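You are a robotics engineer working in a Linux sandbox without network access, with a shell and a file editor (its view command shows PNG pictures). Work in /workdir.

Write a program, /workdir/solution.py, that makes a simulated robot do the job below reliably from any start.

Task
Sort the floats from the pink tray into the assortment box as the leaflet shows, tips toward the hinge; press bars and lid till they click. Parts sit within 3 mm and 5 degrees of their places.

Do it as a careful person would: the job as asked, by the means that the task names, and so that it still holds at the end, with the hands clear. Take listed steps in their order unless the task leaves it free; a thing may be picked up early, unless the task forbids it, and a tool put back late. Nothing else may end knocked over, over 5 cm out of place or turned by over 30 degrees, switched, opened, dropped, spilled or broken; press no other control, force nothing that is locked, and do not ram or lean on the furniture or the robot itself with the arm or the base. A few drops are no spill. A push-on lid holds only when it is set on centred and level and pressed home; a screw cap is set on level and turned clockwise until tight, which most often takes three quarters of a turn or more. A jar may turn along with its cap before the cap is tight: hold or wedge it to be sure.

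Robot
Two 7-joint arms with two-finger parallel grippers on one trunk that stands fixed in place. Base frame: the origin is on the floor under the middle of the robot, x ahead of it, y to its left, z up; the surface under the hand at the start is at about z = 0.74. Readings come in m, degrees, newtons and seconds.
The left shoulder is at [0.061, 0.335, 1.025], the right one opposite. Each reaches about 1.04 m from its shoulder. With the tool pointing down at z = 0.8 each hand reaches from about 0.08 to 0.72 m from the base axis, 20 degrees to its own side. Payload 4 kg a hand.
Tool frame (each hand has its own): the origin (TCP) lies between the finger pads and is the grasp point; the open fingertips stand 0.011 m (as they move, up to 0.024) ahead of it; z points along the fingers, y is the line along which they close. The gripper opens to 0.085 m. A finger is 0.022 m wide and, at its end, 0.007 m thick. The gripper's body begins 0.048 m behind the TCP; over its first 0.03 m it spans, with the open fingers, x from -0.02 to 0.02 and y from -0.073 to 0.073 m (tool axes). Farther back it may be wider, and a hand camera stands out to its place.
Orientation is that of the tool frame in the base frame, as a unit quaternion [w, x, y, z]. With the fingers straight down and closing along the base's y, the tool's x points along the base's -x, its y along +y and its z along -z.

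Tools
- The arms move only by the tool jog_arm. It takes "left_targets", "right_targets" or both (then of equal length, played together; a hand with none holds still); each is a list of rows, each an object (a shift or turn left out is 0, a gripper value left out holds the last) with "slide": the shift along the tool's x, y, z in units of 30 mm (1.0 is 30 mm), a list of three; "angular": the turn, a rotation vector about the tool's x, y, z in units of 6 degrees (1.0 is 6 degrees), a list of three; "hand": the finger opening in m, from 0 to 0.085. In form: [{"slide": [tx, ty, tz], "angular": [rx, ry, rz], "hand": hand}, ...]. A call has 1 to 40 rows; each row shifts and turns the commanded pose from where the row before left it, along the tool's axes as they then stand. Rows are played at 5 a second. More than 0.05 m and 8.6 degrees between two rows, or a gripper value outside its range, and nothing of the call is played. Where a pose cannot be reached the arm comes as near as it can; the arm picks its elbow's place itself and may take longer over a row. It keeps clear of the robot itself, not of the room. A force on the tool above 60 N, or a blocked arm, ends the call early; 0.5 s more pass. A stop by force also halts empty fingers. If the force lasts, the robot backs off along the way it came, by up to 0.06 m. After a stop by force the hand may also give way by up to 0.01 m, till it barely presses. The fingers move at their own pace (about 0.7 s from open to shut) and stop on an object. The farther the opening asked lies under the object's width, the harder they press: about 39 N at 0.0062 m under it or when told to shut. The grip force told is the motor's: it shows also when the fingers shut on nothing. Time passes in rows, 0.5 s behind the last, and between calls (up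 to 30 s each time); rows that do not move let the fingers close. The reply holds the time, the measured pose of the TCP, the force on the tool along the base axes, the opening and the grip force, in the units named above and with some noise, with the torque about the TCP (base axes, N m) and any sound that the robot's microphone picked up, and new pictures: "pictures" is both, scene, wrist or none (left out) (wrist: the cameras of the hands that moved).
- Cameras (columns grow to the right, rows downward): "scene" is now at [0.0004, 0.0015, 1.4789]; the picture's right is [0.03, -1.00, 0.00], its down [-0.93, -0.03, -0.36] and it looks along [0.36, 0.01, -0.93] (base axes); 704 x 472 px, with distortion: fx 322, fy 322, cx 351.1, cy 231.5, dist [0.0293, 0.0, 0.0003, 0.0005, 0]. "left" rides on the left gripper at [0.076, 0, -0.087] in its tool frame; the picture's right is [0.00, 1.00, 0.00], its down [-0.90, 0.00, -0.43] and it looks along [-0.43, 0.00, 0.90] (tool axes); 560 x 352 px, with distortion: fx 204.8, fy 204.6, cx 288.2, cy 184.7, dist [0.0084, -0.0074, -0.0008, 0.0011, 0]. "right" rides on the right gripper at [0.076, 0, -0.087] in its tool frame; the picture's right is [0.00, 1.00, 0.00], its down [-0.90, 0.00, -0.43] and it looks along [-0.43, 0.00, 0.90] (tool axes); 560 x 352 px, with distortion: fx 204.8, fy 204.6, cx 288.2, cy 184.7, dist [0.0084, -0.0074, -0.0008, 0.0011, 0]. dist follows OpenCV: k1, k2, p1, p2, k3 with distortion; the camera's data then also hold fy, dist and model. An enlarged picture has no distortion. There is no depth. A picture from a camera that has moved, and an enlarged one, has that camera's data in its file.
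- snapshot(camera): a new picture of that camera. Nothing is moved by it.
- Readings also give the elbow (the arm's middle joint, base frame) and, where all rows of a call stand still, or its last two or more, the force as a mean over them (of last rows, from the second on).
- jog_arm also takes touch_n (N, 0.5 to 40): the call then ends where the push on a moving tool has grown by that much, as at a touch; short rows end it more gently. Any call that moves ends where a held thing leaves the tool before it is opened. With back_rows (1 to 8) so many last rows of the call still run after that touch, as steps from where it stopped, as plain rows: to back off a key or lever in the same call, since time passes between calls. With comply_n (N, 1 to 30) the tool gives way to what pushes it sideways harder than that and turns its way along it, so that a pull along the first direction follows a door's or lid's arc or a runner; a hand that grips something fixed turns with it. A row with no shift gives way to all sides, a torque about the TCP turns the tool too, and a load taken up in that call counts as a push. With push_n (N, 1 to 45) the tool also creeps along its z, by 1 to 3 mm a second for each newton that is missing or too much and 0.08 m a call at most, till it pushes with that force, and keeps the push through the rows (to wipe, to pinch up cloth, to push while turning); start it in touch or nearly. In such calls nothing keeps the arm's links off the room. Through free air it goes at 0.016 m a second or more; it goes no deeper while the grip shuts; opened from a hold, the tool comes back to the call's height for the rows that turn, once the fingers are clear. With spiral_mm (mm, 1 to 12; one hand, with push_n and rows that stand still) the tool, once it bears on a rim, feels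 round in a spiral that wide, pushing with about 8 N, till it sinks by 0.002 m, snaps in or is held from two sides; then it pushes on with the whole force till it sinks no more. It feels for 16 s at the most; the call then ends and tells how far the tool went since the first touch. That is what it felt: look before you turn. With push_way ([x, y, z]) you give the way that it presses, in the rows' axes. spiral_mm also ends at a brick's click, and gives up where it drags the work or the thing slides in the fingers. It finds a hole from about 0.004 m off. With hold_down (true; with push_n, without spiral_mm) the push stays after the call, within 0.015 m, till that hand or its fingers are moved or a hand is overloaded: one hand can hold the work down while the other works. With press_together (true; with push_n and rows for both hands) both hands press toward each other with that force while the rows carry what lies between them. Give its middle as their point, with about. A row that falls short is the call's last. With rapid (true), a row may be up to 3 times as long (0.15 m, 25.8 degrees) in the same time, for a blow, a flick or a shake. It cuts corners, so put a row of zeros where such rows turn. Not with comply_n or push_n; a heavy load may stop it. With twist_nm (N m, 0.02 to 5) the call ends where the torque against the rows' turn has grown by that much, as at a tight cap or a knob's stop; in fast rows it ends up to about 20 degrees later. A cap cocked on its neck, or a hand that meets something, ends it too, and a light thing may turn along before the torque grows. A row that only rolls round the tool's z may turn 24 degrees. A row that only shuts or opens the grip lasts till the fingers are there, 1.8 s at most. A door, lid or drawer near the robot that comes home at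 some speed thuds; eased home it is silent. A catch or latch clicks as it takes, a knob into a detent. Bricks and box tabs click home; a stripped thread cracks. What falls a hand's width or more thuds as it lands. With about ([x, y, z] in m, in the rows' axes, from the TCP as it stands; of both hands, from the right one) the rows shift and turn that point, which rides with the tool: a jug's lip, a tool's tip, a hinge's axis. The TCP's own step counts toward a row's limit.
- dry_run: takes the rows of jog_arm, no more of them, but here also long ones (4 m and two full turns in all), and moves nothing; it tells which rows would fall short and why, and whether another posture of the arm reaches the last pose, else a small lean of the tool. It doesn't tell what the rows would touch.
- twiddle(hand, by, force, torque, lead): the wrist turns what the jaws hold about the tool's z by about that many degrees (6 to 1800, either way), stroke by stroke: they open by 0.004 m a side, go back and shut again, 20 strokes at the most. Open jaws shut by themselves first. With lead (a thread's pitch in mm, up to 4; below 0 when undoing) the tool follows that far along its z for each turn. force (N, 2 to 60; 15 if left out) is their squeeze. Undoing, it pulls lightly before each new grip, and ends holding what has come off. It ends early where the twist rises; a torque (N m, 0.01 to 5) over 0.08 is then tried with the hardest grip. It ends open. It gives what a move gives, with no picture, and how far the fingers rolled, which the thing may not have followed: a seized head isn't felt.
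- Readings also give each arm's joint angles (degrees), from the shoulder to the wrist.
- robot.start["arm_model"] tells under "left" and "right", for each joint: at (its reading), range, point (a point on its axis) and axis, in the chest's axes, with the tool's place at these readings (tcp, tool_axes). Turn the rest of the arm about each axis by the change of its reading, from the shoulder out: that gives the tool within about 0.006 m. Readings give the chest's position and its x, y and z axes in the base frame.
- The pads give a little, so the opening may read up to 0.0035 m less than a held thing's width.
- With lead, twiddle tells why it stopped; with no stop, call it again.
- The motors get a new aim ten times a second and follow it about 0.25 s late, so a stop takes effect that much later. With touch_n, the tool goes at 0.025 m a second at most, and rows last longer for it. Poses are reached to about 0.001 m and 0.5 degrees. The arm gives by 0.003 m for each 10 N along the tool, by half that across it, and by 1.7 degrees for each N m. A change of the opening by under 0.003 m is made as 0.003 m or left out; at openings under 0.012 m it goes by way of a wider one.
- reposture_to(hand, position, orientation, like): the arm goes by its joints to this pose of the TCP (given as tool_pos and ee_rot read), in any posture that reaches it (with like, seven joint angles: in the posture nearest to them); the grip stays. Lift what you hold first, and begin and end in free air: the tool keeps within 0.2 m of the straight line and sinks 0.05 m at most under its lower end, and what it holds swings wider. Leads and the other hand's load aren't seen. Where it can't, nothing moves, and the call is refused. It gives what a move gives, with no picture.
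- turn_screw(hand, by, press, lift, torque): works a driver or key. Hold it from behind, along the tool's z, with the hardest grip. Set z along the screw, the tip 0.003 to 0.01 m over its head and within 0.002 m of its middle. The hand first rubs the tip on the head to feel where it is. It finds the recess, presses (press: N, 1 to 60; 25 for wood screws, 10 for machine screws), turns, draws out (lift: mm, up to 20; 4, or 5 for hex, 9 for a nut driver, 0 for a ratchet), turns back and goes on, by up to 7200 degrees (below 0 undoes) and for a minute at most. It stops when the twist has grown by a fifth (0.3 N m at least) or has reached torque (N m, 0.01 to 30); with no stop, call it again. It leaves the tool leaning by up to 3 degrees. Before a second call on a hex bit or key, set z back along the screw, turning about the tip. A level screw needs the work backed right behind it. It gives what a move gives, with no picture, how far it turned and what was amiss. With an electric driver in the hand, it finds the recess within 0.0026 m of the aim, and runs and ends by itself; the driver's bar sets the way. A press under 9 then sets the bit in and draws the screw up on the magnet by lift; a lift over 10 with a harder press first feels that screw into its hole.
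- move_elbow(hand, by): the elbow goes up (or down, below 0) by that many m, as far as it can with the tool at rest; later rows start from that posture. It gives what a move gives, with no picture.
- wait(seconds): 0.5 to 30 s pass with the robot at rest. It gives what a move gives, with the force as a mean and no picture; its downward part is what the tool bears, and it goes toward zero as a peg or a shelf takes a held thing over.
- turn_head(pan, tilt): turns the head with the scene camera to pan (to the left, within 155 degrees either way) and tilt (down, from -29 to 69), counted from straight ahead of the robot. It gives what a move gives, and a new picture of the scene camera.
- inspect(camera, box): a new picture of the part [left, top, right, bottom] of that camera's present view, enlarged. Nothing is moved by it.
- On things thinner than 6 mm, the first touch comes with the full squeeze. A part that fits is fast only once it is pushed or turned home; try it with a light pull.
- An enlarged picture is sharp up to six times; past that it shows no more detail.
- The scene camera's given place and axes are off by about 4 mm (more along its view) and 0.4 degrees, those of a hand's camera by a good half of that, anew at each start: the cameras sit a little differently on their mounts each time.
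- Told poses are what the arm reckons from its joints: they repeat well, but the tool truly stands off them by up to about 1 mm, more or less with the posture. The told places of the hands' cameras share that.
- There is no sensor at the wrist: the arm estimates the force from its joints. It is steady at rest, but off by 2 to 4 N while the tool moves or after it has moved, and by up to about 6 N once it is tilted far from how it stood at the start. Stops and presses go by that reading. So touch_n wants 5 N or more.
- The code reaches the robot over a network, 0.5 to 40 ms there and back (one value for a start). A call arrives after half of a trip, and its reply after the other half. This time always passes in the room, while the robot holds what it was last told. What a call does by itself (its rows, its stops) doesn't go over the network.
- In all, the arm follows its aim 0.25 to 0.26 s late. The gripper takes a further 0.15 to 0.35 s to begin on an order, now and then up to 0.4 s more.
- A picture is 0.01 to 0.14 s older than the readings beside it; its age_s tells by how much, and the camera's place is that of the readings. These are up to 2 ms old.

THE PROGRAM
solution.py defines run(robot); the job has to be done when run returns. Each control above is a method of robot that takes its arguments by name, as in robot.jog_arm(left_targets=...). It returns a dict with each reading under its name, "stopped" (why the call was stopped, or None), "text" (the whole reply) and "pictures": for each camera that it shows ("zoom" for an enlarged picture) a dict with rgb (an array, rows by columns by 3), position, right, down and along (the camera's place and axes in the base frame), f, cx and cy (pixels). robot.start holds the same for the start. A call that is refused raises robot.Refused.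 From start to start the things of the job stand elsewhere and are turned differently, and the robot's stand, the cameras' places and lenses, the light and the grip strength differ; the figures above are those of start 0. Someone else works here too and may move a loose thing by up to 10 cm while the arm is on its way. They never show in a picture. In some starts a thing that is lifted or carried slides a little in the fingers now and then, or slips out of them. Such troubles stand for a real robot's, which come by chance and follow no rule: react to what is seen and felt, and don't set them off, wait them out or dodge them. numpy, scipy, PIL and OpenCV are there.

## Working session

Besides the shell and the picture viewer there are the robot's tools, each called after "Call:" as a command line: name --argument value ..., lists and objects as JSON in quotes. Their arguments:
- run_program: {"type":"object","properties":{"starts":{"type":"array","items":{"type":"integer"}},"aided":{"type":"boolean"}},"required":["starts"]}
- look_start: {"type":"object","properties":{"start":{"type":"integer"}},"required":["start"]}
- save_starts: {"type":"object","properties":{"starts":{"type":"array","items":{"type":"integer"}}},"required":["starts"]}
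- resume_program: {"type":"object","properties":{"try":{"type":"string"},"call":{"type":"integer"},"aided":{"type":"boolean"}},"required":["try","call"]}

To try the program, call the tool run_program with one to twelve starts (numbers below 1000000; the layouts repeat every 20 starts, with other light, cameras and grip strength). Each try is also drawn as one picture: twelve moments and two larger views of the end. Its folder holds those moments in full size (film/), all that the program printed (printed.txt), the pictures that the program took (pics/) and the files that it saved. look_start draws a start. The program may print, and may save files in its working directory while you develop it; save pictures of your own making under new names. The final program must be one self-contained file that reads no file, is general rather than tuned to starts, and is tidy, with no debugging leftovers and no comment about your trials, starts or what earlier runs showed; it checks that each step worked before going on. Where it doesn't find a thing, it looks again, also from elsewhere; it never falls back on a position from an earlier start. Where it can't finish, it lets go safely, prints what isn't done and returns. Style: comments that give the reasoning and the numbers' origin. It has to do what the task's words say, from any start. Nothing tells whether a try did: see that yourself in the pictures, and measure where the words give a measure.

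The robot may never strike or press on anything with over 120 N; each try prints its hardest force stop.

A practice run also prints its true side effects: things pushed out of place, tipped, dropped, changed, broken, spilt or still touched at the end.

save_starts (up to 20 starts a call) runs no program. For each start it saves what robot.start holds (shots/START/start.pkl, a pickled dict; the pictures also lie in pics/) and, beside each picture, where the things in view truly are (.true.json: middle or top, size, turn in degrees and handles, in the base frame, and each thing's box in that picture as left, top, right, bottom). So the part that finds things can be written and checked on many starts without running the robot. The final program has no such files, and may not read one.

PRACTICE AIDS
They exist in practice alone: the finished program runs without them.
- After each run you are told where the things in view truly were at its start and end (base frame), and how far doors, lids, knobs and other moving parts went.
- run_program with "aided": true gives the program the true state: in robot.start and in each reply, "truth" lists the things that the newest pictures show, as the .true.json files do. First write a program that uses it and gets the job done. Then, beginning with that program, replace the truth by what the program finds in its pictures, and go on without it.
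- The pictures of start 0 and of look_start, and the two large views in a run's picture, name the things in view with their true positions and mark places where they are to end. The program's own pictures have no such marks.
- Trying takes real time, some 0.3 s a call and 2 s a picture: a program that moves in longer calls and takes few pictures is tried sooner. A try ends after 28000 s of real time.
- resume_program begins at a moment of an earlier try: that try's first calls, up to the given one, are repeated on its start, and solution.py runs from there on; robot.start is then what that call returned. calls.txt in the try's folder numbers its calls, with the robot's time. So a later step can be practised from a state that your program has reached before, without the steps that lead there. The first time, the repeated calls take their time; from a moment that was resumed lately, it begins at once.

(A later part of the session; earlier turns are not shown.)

```bash
cd /workdir; cat src/55_grasp.py src/60_job.py
```

```text
# ---------------------------------------------------------------- the hand's shape, and grasps

def fingertip(opening):
    """How far the fingertips stand ahead of the TCP; they swing back as they open."""
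    return np.interp(opening, (0.025, 0.04, 0.06, 0.075, 0.085), (0.024, 0.0224, 0.019, 0.015, 0.011))


def pointing_at(spot, opening=0):
    """The tool pose that has its fingertips on spot, fingers against spot's z."""
    return spot @ Pose(fingertip(opening) * Z, DOWN)


def clearance(tool, opening, points, load=None):
    """The least gaps from the points to the fingers (with the load's corners, if given) and to the rest.

    Each block (x from, to, |y| from, to, z of its front; mm) reaches back without end, so a pose that is
    clear can also be approached along the fingers.
    """
    w, tip = opening / 2 / MM, fingertip(opening) / MM
    fingers = [(-11, 11, w, w + 7.5, tip), (-7.5, 7.5, w, w + 13.5, tip - 7)]
    if load is not None:
        (x0, _, _), (x1, y1, z1) = load.min(0) / MM, load.max(0) / MM
        fingers.append((x0, x1, -99, max(y1, w + 7.5), z1))
    body = [(-19, 19, -99, w + 26, tip - 40), (-19, 19, -99, min(w + 45, 73), -35), (-20, 20, -99, 68, -50),
            (-42, 42, -99, 42, -75), (-56, 102, -99, 18, -76), (-45, 82, -99, 48, -132)]
    x, y, z = tool.inv()(points).T / MM
    y = np.abs(y)
    return [min(np.max([x0 - x, x - x1, y0 - y, y - y1, z - z1], 0).min(initial=99)
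                for x0, x1, y0, y1, z1 in blocks) * MM for blocks in (fingers, body)]


# tool is the tool's pose in the part's frame. A grasp that isn't firm serves only to move a part into the open.
Grasp = namedtuple("Grasp", "tool opening firm cost")
SNUG = 1.5 * MM  # the least gap between a pad and the part on the way down


@cache
def grasps(part):
    """Ways to take the part, cheapest first: the upright ones at its best hold, with room beside the pads."""
    (_, side, height), found = part.half, []
    for (rank, (along, turn)), roll, pitch, gap in product(enumerate(part.holds), (0, 6, -6, 14, -14, 24, -24),
                                                           (0, 12, -12, 28, -28, 45, -45), (6 * MM, 3 * MM, SNUG)):
        axes = Pose(along * MM * X, rot(part.tilt * Y) @ rot(roll * X) @ rot(pitch * Y) @ rot(turn * Z) @ DOWN)
        # Leaning lowers a corner of a fingertip, which has to stay above what the part lies on.
        dip = np.abs(np.sin(np.radians([roll, pitch]))) @ (side + SNUG + 7 * MM, 10 * MM)
        depth = min(part.bite - height, height - 0.5 * MM - dip)
        firm = pitch == 0 and abs(roll) <= 6 if part in FLOATS else roll == 0 and abs(pitch) <= 12
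        if depth > 2 * MM - height:
            cost = rank + abs(roll) / 2 + abs(pitch) / 3 + 0.6 * (6 - gap / MM) + 15 * (not firm)
            found.append(Grasp(axes.backed(fingertip(2 * side) - depth), 2 * (side + gap), firm, cost))
    return sorted(found, key=lambda grasp: grasp.cost)


# ---------------------------------------------------------------- what is where

class Bench:
    """All that has been seen on the table."""

    def __init__(self):
        self.box = self.tray = self.board = None
        self.lid_open, self.shaken, self.board_drawn = True, False, False
        self.tall, self.loose, self.done = [], [], []
        self.vacated = []  # parts as they lay before they were taken: free spots with room for the hand
        self.snags = []  # where the fingertips were when a grasp failed
        self.doubts = []  # where a part seemed to lie that then could not be taken
        self.misses = Counter()  # how often each kind was searched for in vain

    @property
    def todo(self):
        return [place for place in PLACES if place not in self.done]

    def creep_ahead(self, part):
        """How far the bars that are still to be snapped on, and the lid, will turn a placed part."""
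        return part.creep * (1 + sum(place in KEEPERS for place in self.todo))

    def note_box(self, pose):
        """Pressing shifts the box by up to 3 mm. Anything more was a push, which may have thrown the floats."""
        rim = corners(*BOX_HALF)
        if any(place in CRADLES for place in self.done):
            self.shaken |= norm(pose(rim) - self.box(rim)).max() > 4 * MM
        self.box = pose

    def note_board(self, shift):
        """The board has been drawn aside, so what lay on it has to be looked for afresh."""
        self.loose, self.vacated = ([thing for thing in things if self.ground(thing.pose.p) != BOARD_TOP]
                                    for things in (self.loose, self.vacated))
        self.board, self.board_drawn = self.board.moved(shift), True

    def fixtures(self):
        """Points of the box, its lid and the parts in place."""
        if self.box is None:
            return np.zeros((0, 3))
        placed = [place.pose(place.part.surface) for place in self.done]
        return self.box(np.concatenate([BOX_POINTS] + [LID_POINTS] * self.lid_open + placed))

    def obstacles(self, but=None):
        """Points of all that is known, but for a part that is to be taken and whatever else it was mistaken for."""
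        own = spine(but.part, but.pose) if but else []
        loose = [thing.pose(thing.part.surface) for thing in self.loose if overlap(thing, own, 8 * MM) < 0.5]
        tray = [self.tray(TRAY_POINTS)] if self.tray else []
        board = [self.board(wall(corners(*BOARD_HALF), [0]))] if self.board else []
        return np.concatenate([self.fixtures()] + self.tall + loose + tray + board)

    def ground(self, point):
        """The height of what lies under point."""
        floors = (self.box, BOX_HALF, FLOOR), (self.tray, TRAY_HALF, TRAY_FLOOR), (self.board, BOARD_HALF, BOARD_TOP)
        return next((z for frame, half, z in floors if frame and within(frame, half, point)), TABLE)

    def sure(self, part):
        """The score from which a sighting counts. It is lowered when the whole table showed no better one."""
        return part.sure * (1 - 0.08 * min(self.misses[part.name], 3))

    def doubted(self, thing):
        return sum(norm(thing.pose.p - point) < 0.02 for point in self.doubts)

    def is_loose(self, thing):
        """Whether a sighting is more than a likeness that a label or the parts in place give."""
        placed = [spine(part, self.box @ pose) for part, pose in self.done if type(part) is type(thing.part)]
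        if overlap(thing, placed, 6 * MM) > 0.6 or all(part.name != thing.part.name for part, _ in self.todo):
            return False
        if thing.part in FLOATS:
            on_label, across = overlap(thing, self.box(LABEL_SPINES), 7 * MM) > 0.5, overlap(thing, placed, 3 * MM) > 0
            return thing.score > max(0.72 * on_label, 0.62 * across)
        alike = [spine(part, self.box @ pose) for part, pose in self.done if part.name == thing.part.name]
        return overlap(thing, alike, 0.025) < 0.6

    def note(self, things, centre, radius):
        """Takes in fresh sightings, which replace all older ones within radius; returns the loose ones."""
        def among(thing, others):
            return any(thing.part.name == part.name and norm(thing.pose.p - pose.p) < 0.011 for part, pose, _ in others)

        fresh = []
        for thing in sorted(things, key=lambda thing: -thing.score):
            if thing.score > self.sure(thing.part) and self.is_loose(thing) and not among(thing, fresh):
                fresh.append(thing)
        self.loose = fresh + [old for old in self.loose if self.is_loose(old)
                              and norm((old.pose.p - centre)[:2]) > radius and not among(old, fresh)]
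        return fresh

    def cradle_of(self, thing):
        """The open place between whose ribs a float already lies the right way round, or None."""
        for place in self.todo:
            seat = self.box @ place.pose
            if (place in CRADLES and place.part is thing.part and within(seat, (0.02, 4 * MM), thing.pose.p)
                    and abs(wrap(thing.pose.yaw - seat.yaw)) < 30):
                return place
        return None

    def slotted(self, thing, place):
        """Whether a divider has dropped right into its place; beside its slots it would be 5 mm off."""
        ends = (self.box @ place.pose).inv()(spine(thing.part, thing.pose)[[0, -1]])
        return thing.part in (LONG, SHORT) and norm(np.abs(ends) - thing.part.half * X).max() < 3 * MM

    def plan_grasp(self, arm, thing, shift=0 * X, limit=60):
        """The cheapest grasp within reach that costs less than limit, or None. Grazing a neighbour costs."""
        pose, points, cheapest = thing.pose.moved(shift), self.obstacles(but=thing), None
        points = points[norm(points - pose.p) < 0.2 + thing.part.half[0] / 2]
        graze = MM if thing.part.flat else 3 * MM
        for grasp in grasps(thing.part):
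            if grasp.cost >= limit:
                break
            tool, swept = pose @ grasp.tool, corners(0.011, grasp.opening / 2, [fingertip(grasp.opening)])
            fingers, body = clearance(tool, grasp.opening, points, swept)
            failed = sum(norm(tool(fingertip(0) * Z) - snag) < 0.012 for snag in self.snags)
            cost = grasp.cost + 8 * max(0, 1 - fingers / MM) + 15 * failed
            if cost < limit and fingers > -graze and body > 4 * MM and arm.reaches(tool, tool.backed(HOVER)):
                cheapest, limit = grasp._replace(cost=cost), cost
        return cheapest

    def plan_drag(self, arm, thing):
        """Where to set the shut fingertips on a hemmed-in part, and the least shift that frees it; or None."""
        part, pose, points = thing.part, thing.pose, self.obstacles(but=thing)
        heights = pose(part.surface)[:, 2]
        beside = points[(points[:, 2] > heights.min()) & (points[:, 2] < heights.max() + 0.012)]

        def met(shift):
            return np.all(np.abs(pose.moved(shift).inv()(beside)[:, :2]) < part.half[:2] - 3 * MM, axis=1).sum()

        for distance, turn in product((0.012, 0.025, 0.05, 0.08, 0.11, 0.15), (90, -90, 0, 180, 5, -5, 175, -175)):
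            shift = distance * rot((pose.yaw + turn) * Z)[:, 0]
            way = np.linspace(0 * X, shift, 25)
            # The tray stands close to the table's front edge.
            overhangs = (pose.p + shift)[0] < min(pose.p[0], (self.tray or self.box).p[0] - TRAY_HALF[0] + 0.015)
            blocked = max(map(met, way)) > met(0 * X) + 1
            if overhangs or blocked or not self.plan_grasp(arm, thing, shift, 40 if part in FLOATS else 20):
                continue
            spots = (0,) if abs(turn) == 90 else (0, 0.4, -0.4, 0.8, -0.8)
            for aside, lean, along in product((0, 6, -6), (0, 15, -15, 30, -30), spots):
                top = level(pose(part.half * (along, 0, 1) + aside * MM * Y), pose.yaw).turned(lean * X)
                tools = [pointing_at(top.turned(spin * Z)) for spin in (90, -90, 0, 180, 12, -12)]
                # Preferably turned so that they stay off a rim that is about as high as the part.
                for tool in sorted(tools, key=lambda tool: -min(MM, *clearance(tool.moved(-4 * MM * Z), 0, points))):
                    if (all(min(clearance(tool.moved(step + 7 * MM * Z), 0, points)) > MM for step in way[::6])
                            and arm.reaches(tool.backed(HOVER), tool.moved(shift))):
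                        return tool, shift
        return None

    def plan_widening(self, arm, thing):
        """The same for the board, if the part lies in the gap between it and the box, which may be too narrow."""
        board, point = self.board, thing.pose.p
        if (self.board_drawn or not board or self.ground(point) != TABLE
                or not (within(board, BOARD_HALF + 0.045, point) and within(self.box, BOX_HALF + 0.045, point))):
            return None
        points = self.obstacles()
        tools = [pointing_at(board @ level(x * MM * X, 180)) for x in (0, -15, 15, -30, 30)]
        tool = max(tools, key=lambda tool: (arm.reaches(tool), min(0.01, *clearance(tool, 0, points))))
        # It is moved once only, by less than the 50 mm that the task allows.
        return tool, 0.035 * board.R[:, 1] * np.sign(board.R[:, 1] @ (board.p - self.box.p))

    def plan_rest(self, arm, topple):
        """Where to lay the held part down: the roomiest level spot that one of its sort was taken from."""
        part, points = arm.part, self.obstacles()
        spots = [(level(old.pose.p + (part.half - old.part.half) * Z, old.pose.yaw + turn).turned(-part.tilt * Y),
                  abs(old.pose.R[2, 0] - np.sin(np.radians(old.part.tilt))))
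                 for old in self.vacated if type(old.part) is type(part) and not topple for turn in (0, 180)]
        # Failing that, the bare table beyond the board on the right, or for the left arm the tray. While the
        # dividers go in, the tray is still full and unmoved, so then it is the bare table beyond the tray.
        spares = [self.box.p - 0.48 * Y] + ([self.tray(0.21 * isinstance(part, Divider) * Y)] if self.tray else [])
        lean = rot(25 * topple * X)  # a divider topples from 7 degrees on
        spots += [(Pose(point, lean).at_height(self.ground(point) + part.half[2]), 0.15) for point in spares]

        def cost(option):
            spot, slope = option
            tool = spot @ arm.taken.inv()
            room = min(0.01, *clearance(tool, arm.width, points, arm.taken(part.surface)))
            return 2 * (not arm.reaches(tool)) - 100 * room + 5 * slope + abs(wrap(tool.yaw - arm.pose.yaw)) / 1000

        return min(spots, key=cost)[0]

    def plan_seat(self, arm, place):
        """The held part's pose in the box: the way round that keeps the hand clear and shows it the labels."""
        def cost(seat):
            tool = self.box @ seat @ arm.held.inv()
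            cramped = min(clearance(tool, arm.width + 4 * MM, self.fixtures())) < 0
            return norm((tool @ MOUNT).p - self.box(-0.04 * Y)) + cramped + 2 * (not arm.reaches(tool))

        # A float that rests tilted comes to lie ahead of where it is let go, by about 0.1 mm a degree.
        part = place.part
        aim = (place.pose @ Pose(-0.1 * MM * part.tilt * X)).moved(part.drop * Z)
        return min((aim.turned((turn - self.creep_ahead(part)) * Z) for turn in part.turns), key=cost)


# ---------------------------------------------------------------- getting about and looking

class Worker:
    """Both arms and the head: moves that keep clear of the bench, and the looks that fill it in."""

    def __init__(self, robot):
        self.robot, self.bench = robot, Bench()
        self.arms = self.left, self.right = Arm(robot, "left"), Arm(robot, "right")
        self.arm = self.right  # the one at work; the other is parked
        self.skew = np.zeros(3)  # from where the scene camera shows things to where the hands find them
        self.gains = np.ones(3)  # the scene camera's white balance

    def other(self, arm):
        return self.right if arm is self.left else self.left
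< truncated lines 259-636 >
...."""
        bench, taker, fallen = self.bench, self.other(giver), giver.part
        part = next(block for block in (LONG, SHORT, BAR) if block.fallen is fallen)
        self.measure_load(giver)
        held = giver.held.turned(-90 * X)
        grasp = max(grasps(part)[:2], key=lambda grasp: norm((held @ grasp.tool).p))
        # The part's top faces the taker's side, 45 degrees up, and the giver's fingers are square to it.
        top, fingers = unit(Z + taker.sign * Y), -unit(Z + giver.sign * Y)
        points = bench.obstacles()
        for z, y, x in product((0.11, 0.17, 0.24), (-0.2, -0.1, 0), (0.05, 0, 0.1)):
            meeting = Pose((bench.box.p[0] + x, y, TABLE + z), np.c_[np.cross(fingers, top), fingers, top])
            give, take = meeting @ held.inv(), meeting @ grasp.tool
            if (giver.reaches(give, give.backed(0.05)) and taker.reaches(take, take.backed(0.05))
                    and min(clearance(give, 0.04, points, held(part.surface)) + clearance(take, 0.04, points)) > 0.015):
                break
        self.go(giver, give)
        self.travel(taker, take.backed(0.05), grasp.opening + 8 * MM)
        self.arm = taker
        taker.feel(take, 4 * MM)
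        taker.take(part, meeting)
        giver.let_go()
        self.go(taker, level(bench.box(0.13 * Z), taker.pose.yaw) @ Pose(R=DOWN))
        return taker

    def measure_load(self, arm):
        """Measures how the part sits in the fingers, as it may have slid or swung between the pads."""
        part = arm.part
        view = arm.look((arm.pose @ arm.held)(corners(part.half[0] + 0.015, 0.02, (-part.half[2], part.half[2]))))
        arm.held = view.tool.inv() @ part.fit_held(view, view.tool @ arm.held).pose

    # ---- setting it in place

    def install(self, place):
        bench, part, arm = self.bench, place.part, self.left if self.left.part else self.right
        if not arm.part and self.tries[self.install, (place,)] > 1:
            self.check_box(place, strays=True)
            if bench.todo[:1] != [place]:
                return
        if not arm.part:
            arm, thing, view, grasp = self.pick(place)
            if cradle := bench.cradle_of(thing):
                self.set_straight(arm, cradle)
                return self.check_box(cradle)
            # A divider that has landed upside down is tipped on its side, from where the hand-over rights it.
            inverted = thing.part in (LONG, SHORT) and part.inverted(view, thing.pose)
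            if bench.slotted(thing, place) and not inverted:
                arm.let_go()
                return self.seat_divider(arm, place)
            arm.move(arm.aim.backed(HOVER) if part in FLOATS else arm.aim.moved(HOVER * Z), 8 * MM)
            if inverted or not grasp.firm:
                return self.put_back(arm, topple=inverted)
            if thing.part is part and not within(bench.box, BOX_HALF + 0.02, thing.pose.p):
                bench.vacated.append(thing)
        if arm.part is not part:
            arm = self.hand_over(arm)
        self.insert(arm, place)
        if part in (LONG, SHORT):
            return self.seat_divider(arm, place)
        if part is BAR:
            self.snap_bar(arm, place)
        self.check_box(place)

    def set_straight(self, arm, place):
        """Shifts a float within its cradle, without lifting it, as a bar may lie over it."""
        self.measure_load(arm)
        goal = self.bench.box @ self.bench.plan_seat(arm, place) @ arm.held.inv()
        arm.feel(goal.at_height(arm.pose.p[2] + 0.3 * MM), MM, 10)
        arm.trim(goal)
        arm.let_go()

    def insert(self, arm, place):
        """Lowers the held part into its place and lets go once it is felt to be all the way down."""
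        bench, seat = self.bench, self.bench.plan_seat(arm, place)
        # The part hovers with its underside 15 mm over the rim, and is aimed finely just over its guides.
        above = RIM + 0.015 - (seat.p[2] - place.part.half[2])
        for last in (False, True):
            self.go(arm, (bench.box @ seat @ arm.held.inv()).moved(above * Z))
            # Box and load are measured from this one spot, so that the errors of arm and camera cancel.
            # Little of the labels shows from here, which serves only if the box is about where it was.
            found = fit_box(arm.look(bench.box(LABELS[:, None] + corners(0.035, 0.015)).reshape(-1, 3)), bench.box)
            if found.score > 0.3 and norm(found.pose(LABELS) - bench.box(LABELS)).max() < 3.5 * MM:
                bench.box = found.pose
                break
            if not last:
                self.view_box(arm)
        if bench.shaken:
            self.put_back(arm)
            raise Trouble("the box has been moved")
        self.measure_load(arm)
        goal = bench.box @ seat @ arm.held.inv()
        arm.move(goal.moved(above * Z), 5 * MM)
        if place.part in (LONG, SHORT):
            goal = self.dip_in(arm, goal)
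        elif not arm.feel(goal.moved(0.012 * Z), 4 * MM):
            arm.trim(goal)
        if not self.feel_down(arm, goal):
            # Catching may have swung it in the fingers, so it is taken afresh.
            arm.move(arm.aim.at_height(goal.p[2] + above + 0.02), 8 * MM)
            self.put_back(arm)
            raise Trouble(f"the {place.part.name} does not go down into its place")
        arm.let_go()

    def dip_in(self, arm, goal):
        """Starts a divider into its slots end by end, as it has only 1 mm of play between the walls.

        The first end goes under the rim well short of its wall and then nudges the light box along, which
        leaves all the play to the other end. Returns the goal, moved along with the box.
        """
        bench, side = self.bench, np.sign(arm.held.inv().p[0])  # the end nearer to the fingers goes first
        corner, rear = goal @ arm.held @ Pose(arm.part.half * (side, 0, -1)), bench.box.R[:, 1]
        # The first end's shift and its height over the rim, and how much higher the other end is.
        for along, over, rise in np.array([(-4, 5, 10), (-4, -5, 10), (2, -5, 10), (3, -5, 5), (3, -5, 0)]) * MM:
            stage = Pose((side * along, 0, RIM + over), rot(side * np.degrees(rise / (2 * arm.part.half[0])) * Y))
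            arm.follow(arm.line(arm.aim, corner @ stage @ corner.inv() @ goal, 1.5 * MM))
        # The rear cradles' end stops stand flush with the long divider's slots, so it keeps to the front.
        shift = side * 2.5 * MM * corner.R[:, 0] - 1.5 * MM * (arm.part is LONG) * rear
        bench.box, goal = bench.box.moved(shift), goal.moved(shift)
        arm.follow([goal.at_height(arm.aim.p[2])] * 2)
        arm.trim(goal)
        if arm.feel(goal.moved(4 * MM * Z), 1.5 * MM):
            # Rubbed to and fro under a light push, it drops off the end stops, or in where the notches meet.
            arm.follow([arm.aim.moved(2 * MM * np.sin(phase) * rear - MM * Z) for phase in np.arange(17) * np.pi / 8])
        return goal

    def feel_down(self, arm, goal):
        """Where the part catches, tries a little to each side, and goes on from where it got deeper."""
        aim, lowest = goal, np.inf
        while True:
            touched = arm.feel(aim.moved(-0.5 * MM * Z), 1.5 * MM)
            height = arm.pose.p[2] - goal.p[2]
            # Fingertips on a cradle's ribs stop it up to 3 mm high; a bar on its pins' tops stands 7 mm high.
            if height < 4.5 * MM or not touched:
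                return True
            if height < lowest - 3 * MM:
                lowest, centre, offsets = height, aim, list(OFFSETS)
            if not offsets:
                return False
            aim = centre.moved(self.bench.box.R @ offsets.pop(0))
            lifted = aim.moved((height + 2.5 * MM) * Z)
            arm.follow([arm.aim.moved(2.5 * MM * Z), lifted, lifted])
            arm.trim(lifted)

    def press(self, arm, spot, highest, forces):
        """Presses on spot with shut fingertips, harder and harder until something clicks.

        Returns whether it did, and how far above spot the fingertips ended. What is met higher than
        highest is not in its place, and is not pressed.
        """
        tool = pointing_at(spot)
        self.go(arm, tool.backed(highest + 0.015), 0)
        arm.heard = ""
        # The force is only estimated and may jump in free air, so an early touch has to be felt twice.
        if any(arm.feel(tool.backed(-5 * MM)) and arm.pose.p[2] - tool.p[2] < highest for _ in range(2)):
            for force in forces:
                if not arm.clicked:
                    arm.jog([{}] * 6, push_n=force)
        height = arm.pose.p[2] - tool.p[2]
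        arm.move(arm.aim.moved(0.03 * Z), 6 * MM)
        return arm.clicked, height

    def top_of(self, arm, place):
        """The middle of a placed part's top, turned as the hand now is."""
        return level(self.bench.box(place.pose(place.part.half * Z)), arm.pose.yaw)

    def seat_divider(self, arm, place):
        _, height = self.press(arm, self.top_of(arm, place), 0.012, [12])
        if abs(height) > 2.5 * MM:
            raise Trouble(f"the {place.part.name} is not down in its slots")
        # The long one goes in either way up, and where it lay after a fall its notch may not have shown.
        if place.part is LONG and self.tries[self.install, (place,)] > 1:
            seat = self.bench.box @ place.pose
            if LONG.inverted(self.peer(arm, level(seat.p, seat.yaw - 90), (0.045, 0.045), 0.13), seat):
                self.bench.loose.append(Thing(LONG, seat, 1))
                raise Trouble("the long divider is upside down")
        self.bench.done.append(place)

    def snap_bar(self, arm, place):
        early = arm.clicked
        clicked, height = self.press(arm, self.top_of(arm, place), 3.5 * MM, (15, 28, 38, 45))
        if not (early or clicked) and not -2.5 * MM < height < 0.5 * MM:
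            self.bench.loose.append(Thing(BAR, self.bench.box @ place.pose, 1))
            raise Trouble("the keeper bar has not snapped onto its pins")
        self.bench.done.append(place)

    def check_box(self, newest, strays=False):
        """Checks the newest part's side of the box, and after a mishap the other side too."""
        side = 1 if newest.pose.p[0] > 0 else -1
        self.check_side(side, newest, strays)
        if self.bench.shaken or strays:
            self.bench.shaken = False
            self.check_side(-side, newest, strays)

    def check_side(self, side, newest, strays):
        """Looks whether the floats on one side lie in their places, and if need be for strays.

        The view is from over that side, since a float's slope would else pass for a turn.
        """
        bench = self.bench
        view = self.view_box(self.arm, side * SECTIONS[1, 0])
        for place in [place for place in CRADLES if place in bench.done + [newest] and place.pose.p[0] * side > 0]:
            seat = bench.box @ place.pose
            found = place.part.fit([view], seat, (2, 1.5, 0, 0, 0, 4))
            error = seat.inv() @ found.pose
            # It may yet roll to either side of its cradle, and a tilted float veers like a cone as it does.
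            rolls = np.array([-0.8 * MM, 0.8 * MM, error.p[1]]) - error.p[1]
            yaw = np.abs(error.yaw + bench.creep_ahead(place.part) + place.part.tilt * rolls / place.part.radius).max()
            # The task allows 3 mm and 5 degrees, of which the picture takes half a degree; 2 mm back, its butt
            # lies on the end stop. A margin is kept, unless setting it straight does not help.
            leeway = max(0.8 if place in bench.done else 0.7, self.tries[self.install, (place,)] / 6)
            off = max(norm(error.p) / (3 * MM), -error.p[0] / (2 * MM), (yaw + 0.5) / 5)
            good = bool(found.score > 0.45 and off < leeway)
            bench.done = [other for other in bench.done if other is not place] + [place] * good
            strays = strays or not (good or self.arm.part is place.part)
        if strays:
            centre = bench.box.at_height(TABLE).p
            bench.note(find_floats(view, centre, (0.13, 0.13)) + find_blocks(view, centre, (0.15, 0.15)), centre, 0)

    # ---- the lid

    def lid_way(self, x, turn, first_lean):
        """Tool poses and openings that swing the lid's free edge down between the parted fingers.

        The hinge has no friction: the rear finger lifts the lid, the gap is narrow where it tips over,
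        and the front finger lowers it. The lifting pad rises faster than the edge, as its friction would
        else jam the lid and drag the box. The hand leans forward at the end, to keep the rear finger off it.
        """
        poses, openings = [], []
        for angle in np.arange(LID_OPEN, 7, -2.5):
            opening, shift, depth, lean = (np.interp(angle, (10, 50, 75, 100, 125, 135), values) for values in (
                (50, 40, 26, 26, 44, 50), (20, 15, 8, -8, -17, -20), (14, 14, 16, 16, 23, 27),
                (20, 15, first_lean, first_lean, first_lean, first_lean)))
            edge = Pose(lid_pose(angle)((x, -LID_LENGTH, 3 * MM)), rot(lean * X))
            poses.append(pointing_at(self.bench.box @ edge @ level((0, shift * MM, -depth * MM), turn), opening * MM))
            openings.append(opening * MM)
        return poses, openings

    def close_lid(self):
        bench = self.bench
        ways = []
        for lean, arm, x, turn in product((0, 6, 12, 20), (self.arm, self.other(self.arm)), (0.05, -0.05), (0, 180)):
            poses, _ = self.lid_way(x, turn, lean)
            if arm.reaches(poses[0].backed(0.07), *poses[::10]):
                ways.append((lean, arm, x, turn))
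        if not ways:
            raise Trouble("the lid's edge is out of reach")
        lean, arm, x, turn = ways[(self.tries[self.close_lid, ()] - 1) % len(ways)]
        self.view_box(arm)
        if bench.shaken and not self.lid_swung:
            self.check_box(PLACES[-1])
            if bench.todo:
                return
        poses, openings = self.lid_way(x, turn, lean)
        astride = poses[0].moved(8 * MM * bench.box.R[:, 1])
        self.go(arm, astride.backed(0.045), openings[0])
        if arm.feel(astride, 3 * MM):
            raise Trouble("the fingers did not go round the lid's edge")
        self.lid_swung = True
        arm.follow(poses, openings)
        arm.move(arm.aim.moved(-0.012 * bench.box.R[:, 1]), MM)
        arm.move(arm.aim.backed(0.03), 0.01)
        # The latch is in the middle of the front wall; the shut lid's top is 38 mm over the floor.
        clicked, height = self.press(arm, bench.box @ level((0, -0.076, 0.038), turn), 0.016, (12, 22, 32, 45))
        if not clicked and not -3 * MM < height < MM:
            raise Trouble("the lid has not clicked shut")
        bench.lid_open = False


def run(robot):
    job = Job(robot)
    try:
        job.work()
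    except Trouble as trouble:
        print(f"Giving up: {trouble}.")
    finally:
        job.finish()
```

```bash
cd /workdir; sed -n 150,260p runs/066_start268/log.txt | cut -c1-200 | grep -v "seen +"; cat runs/066_start268/printed.txt | cut -c1-250
```

```text
  grasp ('(-6.0 -9.8 21.9|-1.3 -172.2 -36.6)', 16, False, np.float64(33.6))
   jog#64 l 40  t164 [388.6 405.7 814.2] y170 w15.8 g0 F [ 0.1 -0.1  0. ] j [-13  33 -30 118]  
   jog#65 l 2  t166 [389.  410.2 804.1] y170 w15.8 g0 F [0.8 0.  0. ] j [-13  34 -28 116]  
  view v014_pick
  fit pick lime float (400.9 432.8 752.1|-0.3 -2.7 -10.7) 0.87 d (-0.2 0.9 2.0|-0.0 1.3 -0.5) err [-0.1 -1.2  1.1] 0
  fit pick lime float (401.6 433.5 751.2|-0.3 -4.0 -12.1) 0.86 d (0.6 0.8 0.0|-0.0 -0.0 -1.4) err [ 0.6 -0.5  0.2] -1
   jog#67 l 12 {'touch_n': 6} t169 [393.  426.1 773.8] y168 w15.8 g0 F [ 0.6 -1.2  0.8] j [-13  39 -24 109]  
   jog#68 l 1  t169 [392.5 425.  775.2] y168 w15.8 g0 F [ 0.6 -0.3  0.5] j [-13  39 -24 110]  
   jog#69 l 1  t170 [392.6 424.9 775.2] y168 w15.8 g0 F [ 0.7 -0.2  0.5] j [-13  39 -24 110]  
   jog#70 l 2 {'touch_n': 6} t171 [392.8 426.4 772.4] y168 w15.8 g0 F [ 1.3 -1.   0.8] j [-13  39 -24 109]  
   jog#71 l 1  t172 [392.9 426.3 773.2] y168 w12.5 g17 F [ 1.4 -0.3  2.7] j [-13  39 -24 109]  
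   jog#72 l 1  t173 [392.9 426.1 773.5] y168 w11.9 g17 F [1.5 0.  3.4] j [-12  39 -24 109]  
   jog#73 l 5  t174 [391.1 421.6 784.1] y168 w6.3 g0 F [ 1.3  0.  -0.2] j [-12  37 -25 111] stopped in row 2 (left hand): the held thing left the tool; the commanded pose is now the measured one 
 - clear_tray #73 real 251
   jog#74 l 2  t175 [388.3 408.2 814.3] y168 w10.6 g0 F [ 1.   0.1 -1.1] j [-13  32 -29 118]  
   jog#75 l 40  t183 [ 480.   313.6 1005.1] y83 w10.6 g0 F [-0.1  2.   0.2] j [  8  17   8 -83]  
   jog#76 l 3  t184 [ 481.6  311.1 1009.5] y90 w10.6 g0 F [-1.   0.9  0.5] j [  9  17   9 -89]  
   jog#77 l 2  t185 [ 481.6  311.1 1009.5] y90 w10.6 g0 F [-1.1  1.   0.5] j [  9  17   9 -89]  
   jog#78 l 2  t186 [ 483.8  312.3 1010.5] y90 w10.6 g0 F [-1.3  0.3  0.5] j [  9  17   9 -89]  
  view v015_peer
  tray (483.4 314.7 760.5|0.0 0.0 -4.8)
   jog#80 l 7  t191 [402.6 435.4 880.4] y81 w10.6 g0 F [-0.8  0.3  1.2] j [ -8  19  11 -58]  
   jog#81 l 2  t192 [402.8 435.2 880.6] y81 w10.6 g0 F [-0.8  0.3  1.2] j [ -8  19  11 -58]  
   jog#82 l 2  t193 [401.5 434.2 880.3] y81 w10.6 g0 F [-0.8  0.6  1. ] j [ -8  19  11 -58]  
  view v016_peer
  grasp ('(-0.5 -10.4 22.9|2.4 -160.7 -34.4)', 16, False, 33.7)
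   jog#84 l 40  t202 [405.2 405.6 813.9] y177 w16.5 g0 F [ 0.5  0.  -0.7] j [-18  43 -39 128]  
   jog#85 l 2  t202 [403.7 410.2 804. ] y177 w16.5 g0 F [ 1.  -1.3  0.1] j [-18  44 -38 127]  
  view v017_pick
  fit pick lime float (401.8 435.7 752.1|-0.0 -2.5 -8.5) 0.89 d (0.1 1.0 2.1|-0.0 1.5 -0.8) err [-0.2 -0.3  1.1] -1
  fit pick lime float (402.1 436.2 751.1|-0.3 -4.0 -9.5) 0.84 d (0.2 0.6 0.0|-0.0 -0.0 -1.0) err [0.1 0.2 0.1] -2
   jog#87 l 12 {'touch_n': 6} t206 [398.8 427.7 774.3] y175 w15.8 g0 F [ 1.1 -1.   0.3] j [-19  47 -36 125]  
   jog#88 l 1  t206 [400.1 426.3 775.2] y175 w16.5 g0 F [ 0.7 -0.5 -0.2] j [-19  47 -36 125]  
   jog#89 l 1  t207 [400.  426.4 775.2] y175 w16.5 g0 F [ 0.7 -0.5 -0.3] j [-19  47 -36 125]  
   jog#90 l 2 {'touch_n': 6} t208 [398.9 427.5 774.1] y175 w15.8 g0 F [ 1.1 -0.3 -0.5] j [-19  47 -36 125]  
   jog#91 l 1  t209 [399.6 427.7 774.4] y175 w11.2 g2 F [ 0.6 -0.5 -0.2] j [-19  47 -36 125]  
   jog#92 l 1  t210 [399.6 427.7 774.4] y175 w11.2 g2 F [ 0.6 -0.5 -0.1] j [-19  47 -36 125]  
   jog#93 l 1  t211 [399.6 427.7 774.4] y175 w14.9 g0 F [ 0.7 -0.5 -0.6] j [-19  47 -36 125]  
   jog#94 l 5  t212 [403.9 411.8 805.3] y175 w14.9 g0 F [ 0.7 -0.3 -0.8] j [-19  43 -39 128]  
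   elbow [-6.8, 38.5, -20.1, 116.9, 48.0, 52.0, 138.1] [0.4038, 0.4121, 0.8053] 213.8
   jog#96 l 1  t215 [404.7 407.9 815.1] y175 w14.9 g0 F [ 0.7 -0.1 -1.6] j [ -6  37 -21 139]  
   jog#97 l 40  t223 [402.8 436.5 881.7] y80 w14.9 g0 F [-1.1  0.3  1. ] j [ 10  21  36 -43]  
   jog#98 l 2  t224 [402.8 436.1 881.8] y80 w14.9 g0 F [-0.9  0.   1.1] j [ 10  21  36 -43]  
  view v018_peer
  grasp None
 - make_room   #99 real 308
 - clear_tray #99 real 308
   elbow [-2.0, 20.1, 19.5, 117.7, -9.2, 43.3, -53.0] [0.4027, 0.4361, 0.8816] 225.9
   jog#101 l 7  t228 [ 482.3  312.2 1010.7] y90 w14.9 g0 F [-1.3  0.7  0.8] j [ 17  17  19 -86]  
   jog#102 l 2  t229 [ 482.3  312.3 1010.7] y90 w14.9 g0 F [-1.2  0.6  0.8] j [ 17  17  19 -85]  
   jog#103 l 2  t230 [ 483.5  313.4 1009.3] y90 w14.9 g0 F [-1.4  0.4  1.3] j [ 16  17  19 -85]  
  view v019_peer
  tray (483.0 315.1 760.5|0.0 0.0 -4.8)
  dragplan ('(401.7 436.9 780.8|137.9 115.6 0.0)', array([ -2.1, -11.8,   0. ]))
 - drag   [ -3.5 -19.7   2. ] #104 real 317
   jog#105 l 9  t236 [403.3 438.5 816.3] y80 w0.0 g30 F [ 0.4  0.3 -0.1] j [ -6  28  15 -48]  
   jog#106 l 2  t236 [403.4 438.4 816.5] y80 w0.0 g30 F [0.4 0.3 0. ] j [ -6  28  15 -48]  
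   jog#107 l 2  t237 [402.2 437.1 815.3] y80 w0.0 g31 F [0.1 1.2 0. ] j [ -6  28  15 -48]  
   jog#108 l 21 {'touch_n': 6} t242 [402.4 437.4 780.9] y80 w0.0 g30 F [-0.5  0.3  2. ] j [ -8  33  12 -46] stopped in row 21 (left hand): touch 
   jog#109 l 6  t244 [398.6 417.8 782. ] y80 w0.0 g30 F [-1.   1.6  1. ] j [ -5  32  12 -48]  
   jog#110 l 5  t245 [398.3 417.6 817.4] y80 w0.0 g30 F [-0.3  0.4 -0.2] j [ -2  27  15 -51]  
   jog#111 l 4  t247 [397.8 416.3 882.4] y80 w0.0 g30 F [-0.6  0.2  0.4] j [  1  19  19 -55]  
  view v020_peer
  grasp ('(-6.0 -9.8 21.9|-1.3 -172.2 -36.6)', 19, False, np.float64(43.8))
   jog#113 l 40  t256 [384.4 405.5 813.5] y165 w18.8 g0 F [ 0.4 -0.2 -0.2] j [ -9  30 -23 121]  
   jog#114 l 2  t257 [385.8 409.7 803.4] y165 w18.8 g0 F [0.3 0.3 0.6] j [ -8  32 -22 118]  
  view v021_pick
  fit pick lime float (400.0 431.6 752.0|-0.5 -2.5 -15.7) 0.89 d (-0.1 0.8 1.9|0.0 1.5 -0.9) err [-0.  -0.4  1. ] 0
  fit pick lime float (400.4 432.0 751.1|-0.5 -4.0 -16.7) 0.84 d (0.3 0.5 0.0|-0.0 0.0 -1.0) err [0.4 0.  0.1] -1
   jog#116 l 12 {'touch_n': 6} t260 [390.2 424.7 772.1] y163 w18.8 g0 F [ 0.7 -0.2  1.2] j [ -8  38 -18 107]  
   jog#117 l 1  t261 [390.6 423.5 774.4] y163 w18.8 g0 F [0.7 0.8 0.2] j [ -8  37 -18 108]  
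   jog#118 l 1  t262 [390.1 423.6 774.2] y163 w15.8 g0 F [0.5 0.6 0.5] j [ -8  37 -18 108]  
   jog#119 l 2 {'touch_n': 6} t263 [389.8 424.8 772.8] y163 w15.8 g0 F [0.3 0.  1.4] j [ -8  37 -18 107]  
   jog#120 l 1  t264 [390.4 424.5 774.9] y163 w10.9 g31 F [-0.2  0.1  5.6] j [ -8  37 -18 107]  
   jog#121 l 1  t266 [389.6 424.5 772.3] y163 w13.2 g9 F [0.5 0.6 1.6] j [ -8  37 -18 107] stopped in row 1 (left hand): the held thing left the tool; the commanded pose is now the measured one 
   jog#122 l 2  t267 [385.3 410.7 803.7] y163 w7.3 g0 F [ 1.  -0.3  0.5] j [ -7  32 -21 116] stopped in row 2 (left hand): the held thing left the tool; the commanded pose is now the measured one 
 - clear_tray #122 real 361
   jog#123 l 1  t267 [383.6 405.9 814.1] y163 w9.9 g0 F [0.2 1.1 0.3] j [ -8  30 -22 119]  
   jog#124 l 40  t276 [ 477.5  318.6 1001.6] y77 w9.9 g0 F [-2.5  0.7  0.7] j [ 11  16  11 -75]  
   jog#125 l 4  t277 [ 481.8  313.9 1010.8] y90 w9.9 g0 F [-0.5  1.7  1.5] j [ 12  17  13 -87]  
  view v022_peer
  tray (483.2 314.8 760.5|0.0 0.0 -4.8)
   jog#127 l 7  t283 [398.4 430.  880.9] y73 w9.9 g0 F [-0.8  0.7  0.9] j [ -6  19  13 -48]  
  view v023_peer
  grasp ('(-6.0 -9.8 21.9|-1.3 -172.2 -36.6)', 19, False, np.float64(58.8))
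   jog#129 l 40  t292 [384.1 405.3 814.6] y164 w19.1 g0 F [0.8 0.  1.2] j [-11  31 -26 119]  
   jog#130 l 2  t293 [384.4 410.  803.7] y164 w19.1 g0 F [ 0.6 -0.4  0.5] j [-11  33 -25 117]  
  view v024_pick
  fit pick lime float (399.2 431.2 752.1|-0.6 -3.7 -16.7) 0.86 d (-0.2 0.9 2.0|-0.0 0.2 -0.6) err [-0.8 -0.8  1.1] 0
  fit pick lime float (399.9 431.7 751.2|-0.5 -4.0 -17.8) 0.84 d (0.5 0.7 0.0|-0.0 0.0 -1.1) err [-0.1 -0.3  0.2] -1
   jog#132 l 12 {'touch_n': 6} t296 [389.9 425.3 772.7] y163 w19.1 g0 F [ 0.  -0.4  0.7] j [-12  38 -22 108]  
   jog#133 l 1  t296 [390.  424.4 775.1] y162 w19.1 g0 F [ 0.2  0.2 -0.2] j [-12  38 -22 109]  
   jog#134 l 1  t298 [390.  424.4 775.1] y162 w16.5 g0 F [0.3 0.3 0. ] j [-12  38 -22 109]  
   jog#135 l 2 {'touch_n': 6} t299 [390. 425. 774.] y162 w16.5 g0 F [ 0.1 -0.3  0.4] j [-12  38 -22 109]  
   jog#136 l 1  t300 [390.  424.7 773.8] y162 w11.9 g17 F [ 0.1 -1.   2.1] j [-12  38 -22 109]  
   jog#137 l 1  t302 [389.8 425.  773.8] y162 w11.9 g5 F [ 1.1 -0.3  0.7] j [-12  38 -22 108] stopped in row 1 (left hand): the held thing left the tool; the commanded pose is now the measured one 
   jog#138 l 2  t303 [383.4 408.7 814. ] y162 w19.5 g1 F [ 1.2 -0.9  0.3] j [-12  31 -26 120] stopped in row 2 (left hand): the held thing left the tool; the commanded pose is now the measured one 
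   jog#139 l 40  t312 [492.7 416.7 880. ] y78 w10.6 g0 F [-2.3  1.2 -0.5] j [  0  29  17 -55]  
   jog#140 l 2  t312 [492.6 416.9 880.1] y77 w10.6 g0 F [-2.2  1.1 -0.6] j [  0  29  17 -55]  
  view v025_peer
  grasp ('(-6.1 2.1 20.3|0.3 -175.8 9.2)', 16, True, np.float64(6.6))
   jog#142 l 15  t316 [497.9 410.3 804.2] y-14 w16.5 g0 F [-0.6  0.5  1.2] j [-9 36 -3  9]  
pushed l(-90,118,-4) l(1,105,172) p(90,104,0)
    lime float ['e was no room to tak', 'lime float has slipp', 'fingers have not cau', 'e was no room to tak', 'left arm was stopped', 'left arm was stopped', 'left arm was stopped', 'left arm was stopped']
    lime float ['firm', '13.5']
    pink float ['firm', '12.5']
after l(2,81,179) p(88,81,-2)
pushed w(-85,-116,-176) o(-1,-114,-11) w(86,-116,-5)
    wooden float ['left arm was stopped', 'wooden float has sli', 'firm', '14.9']
    wooden float ['wooden float has sli', 'loose', '15.2']
    orange float ['fingers have not cau', 'fingers have not cau', 'firm', '17.2']
after w(-86,-80,178) o(-2,-81,1) w(87,-82,0)
```

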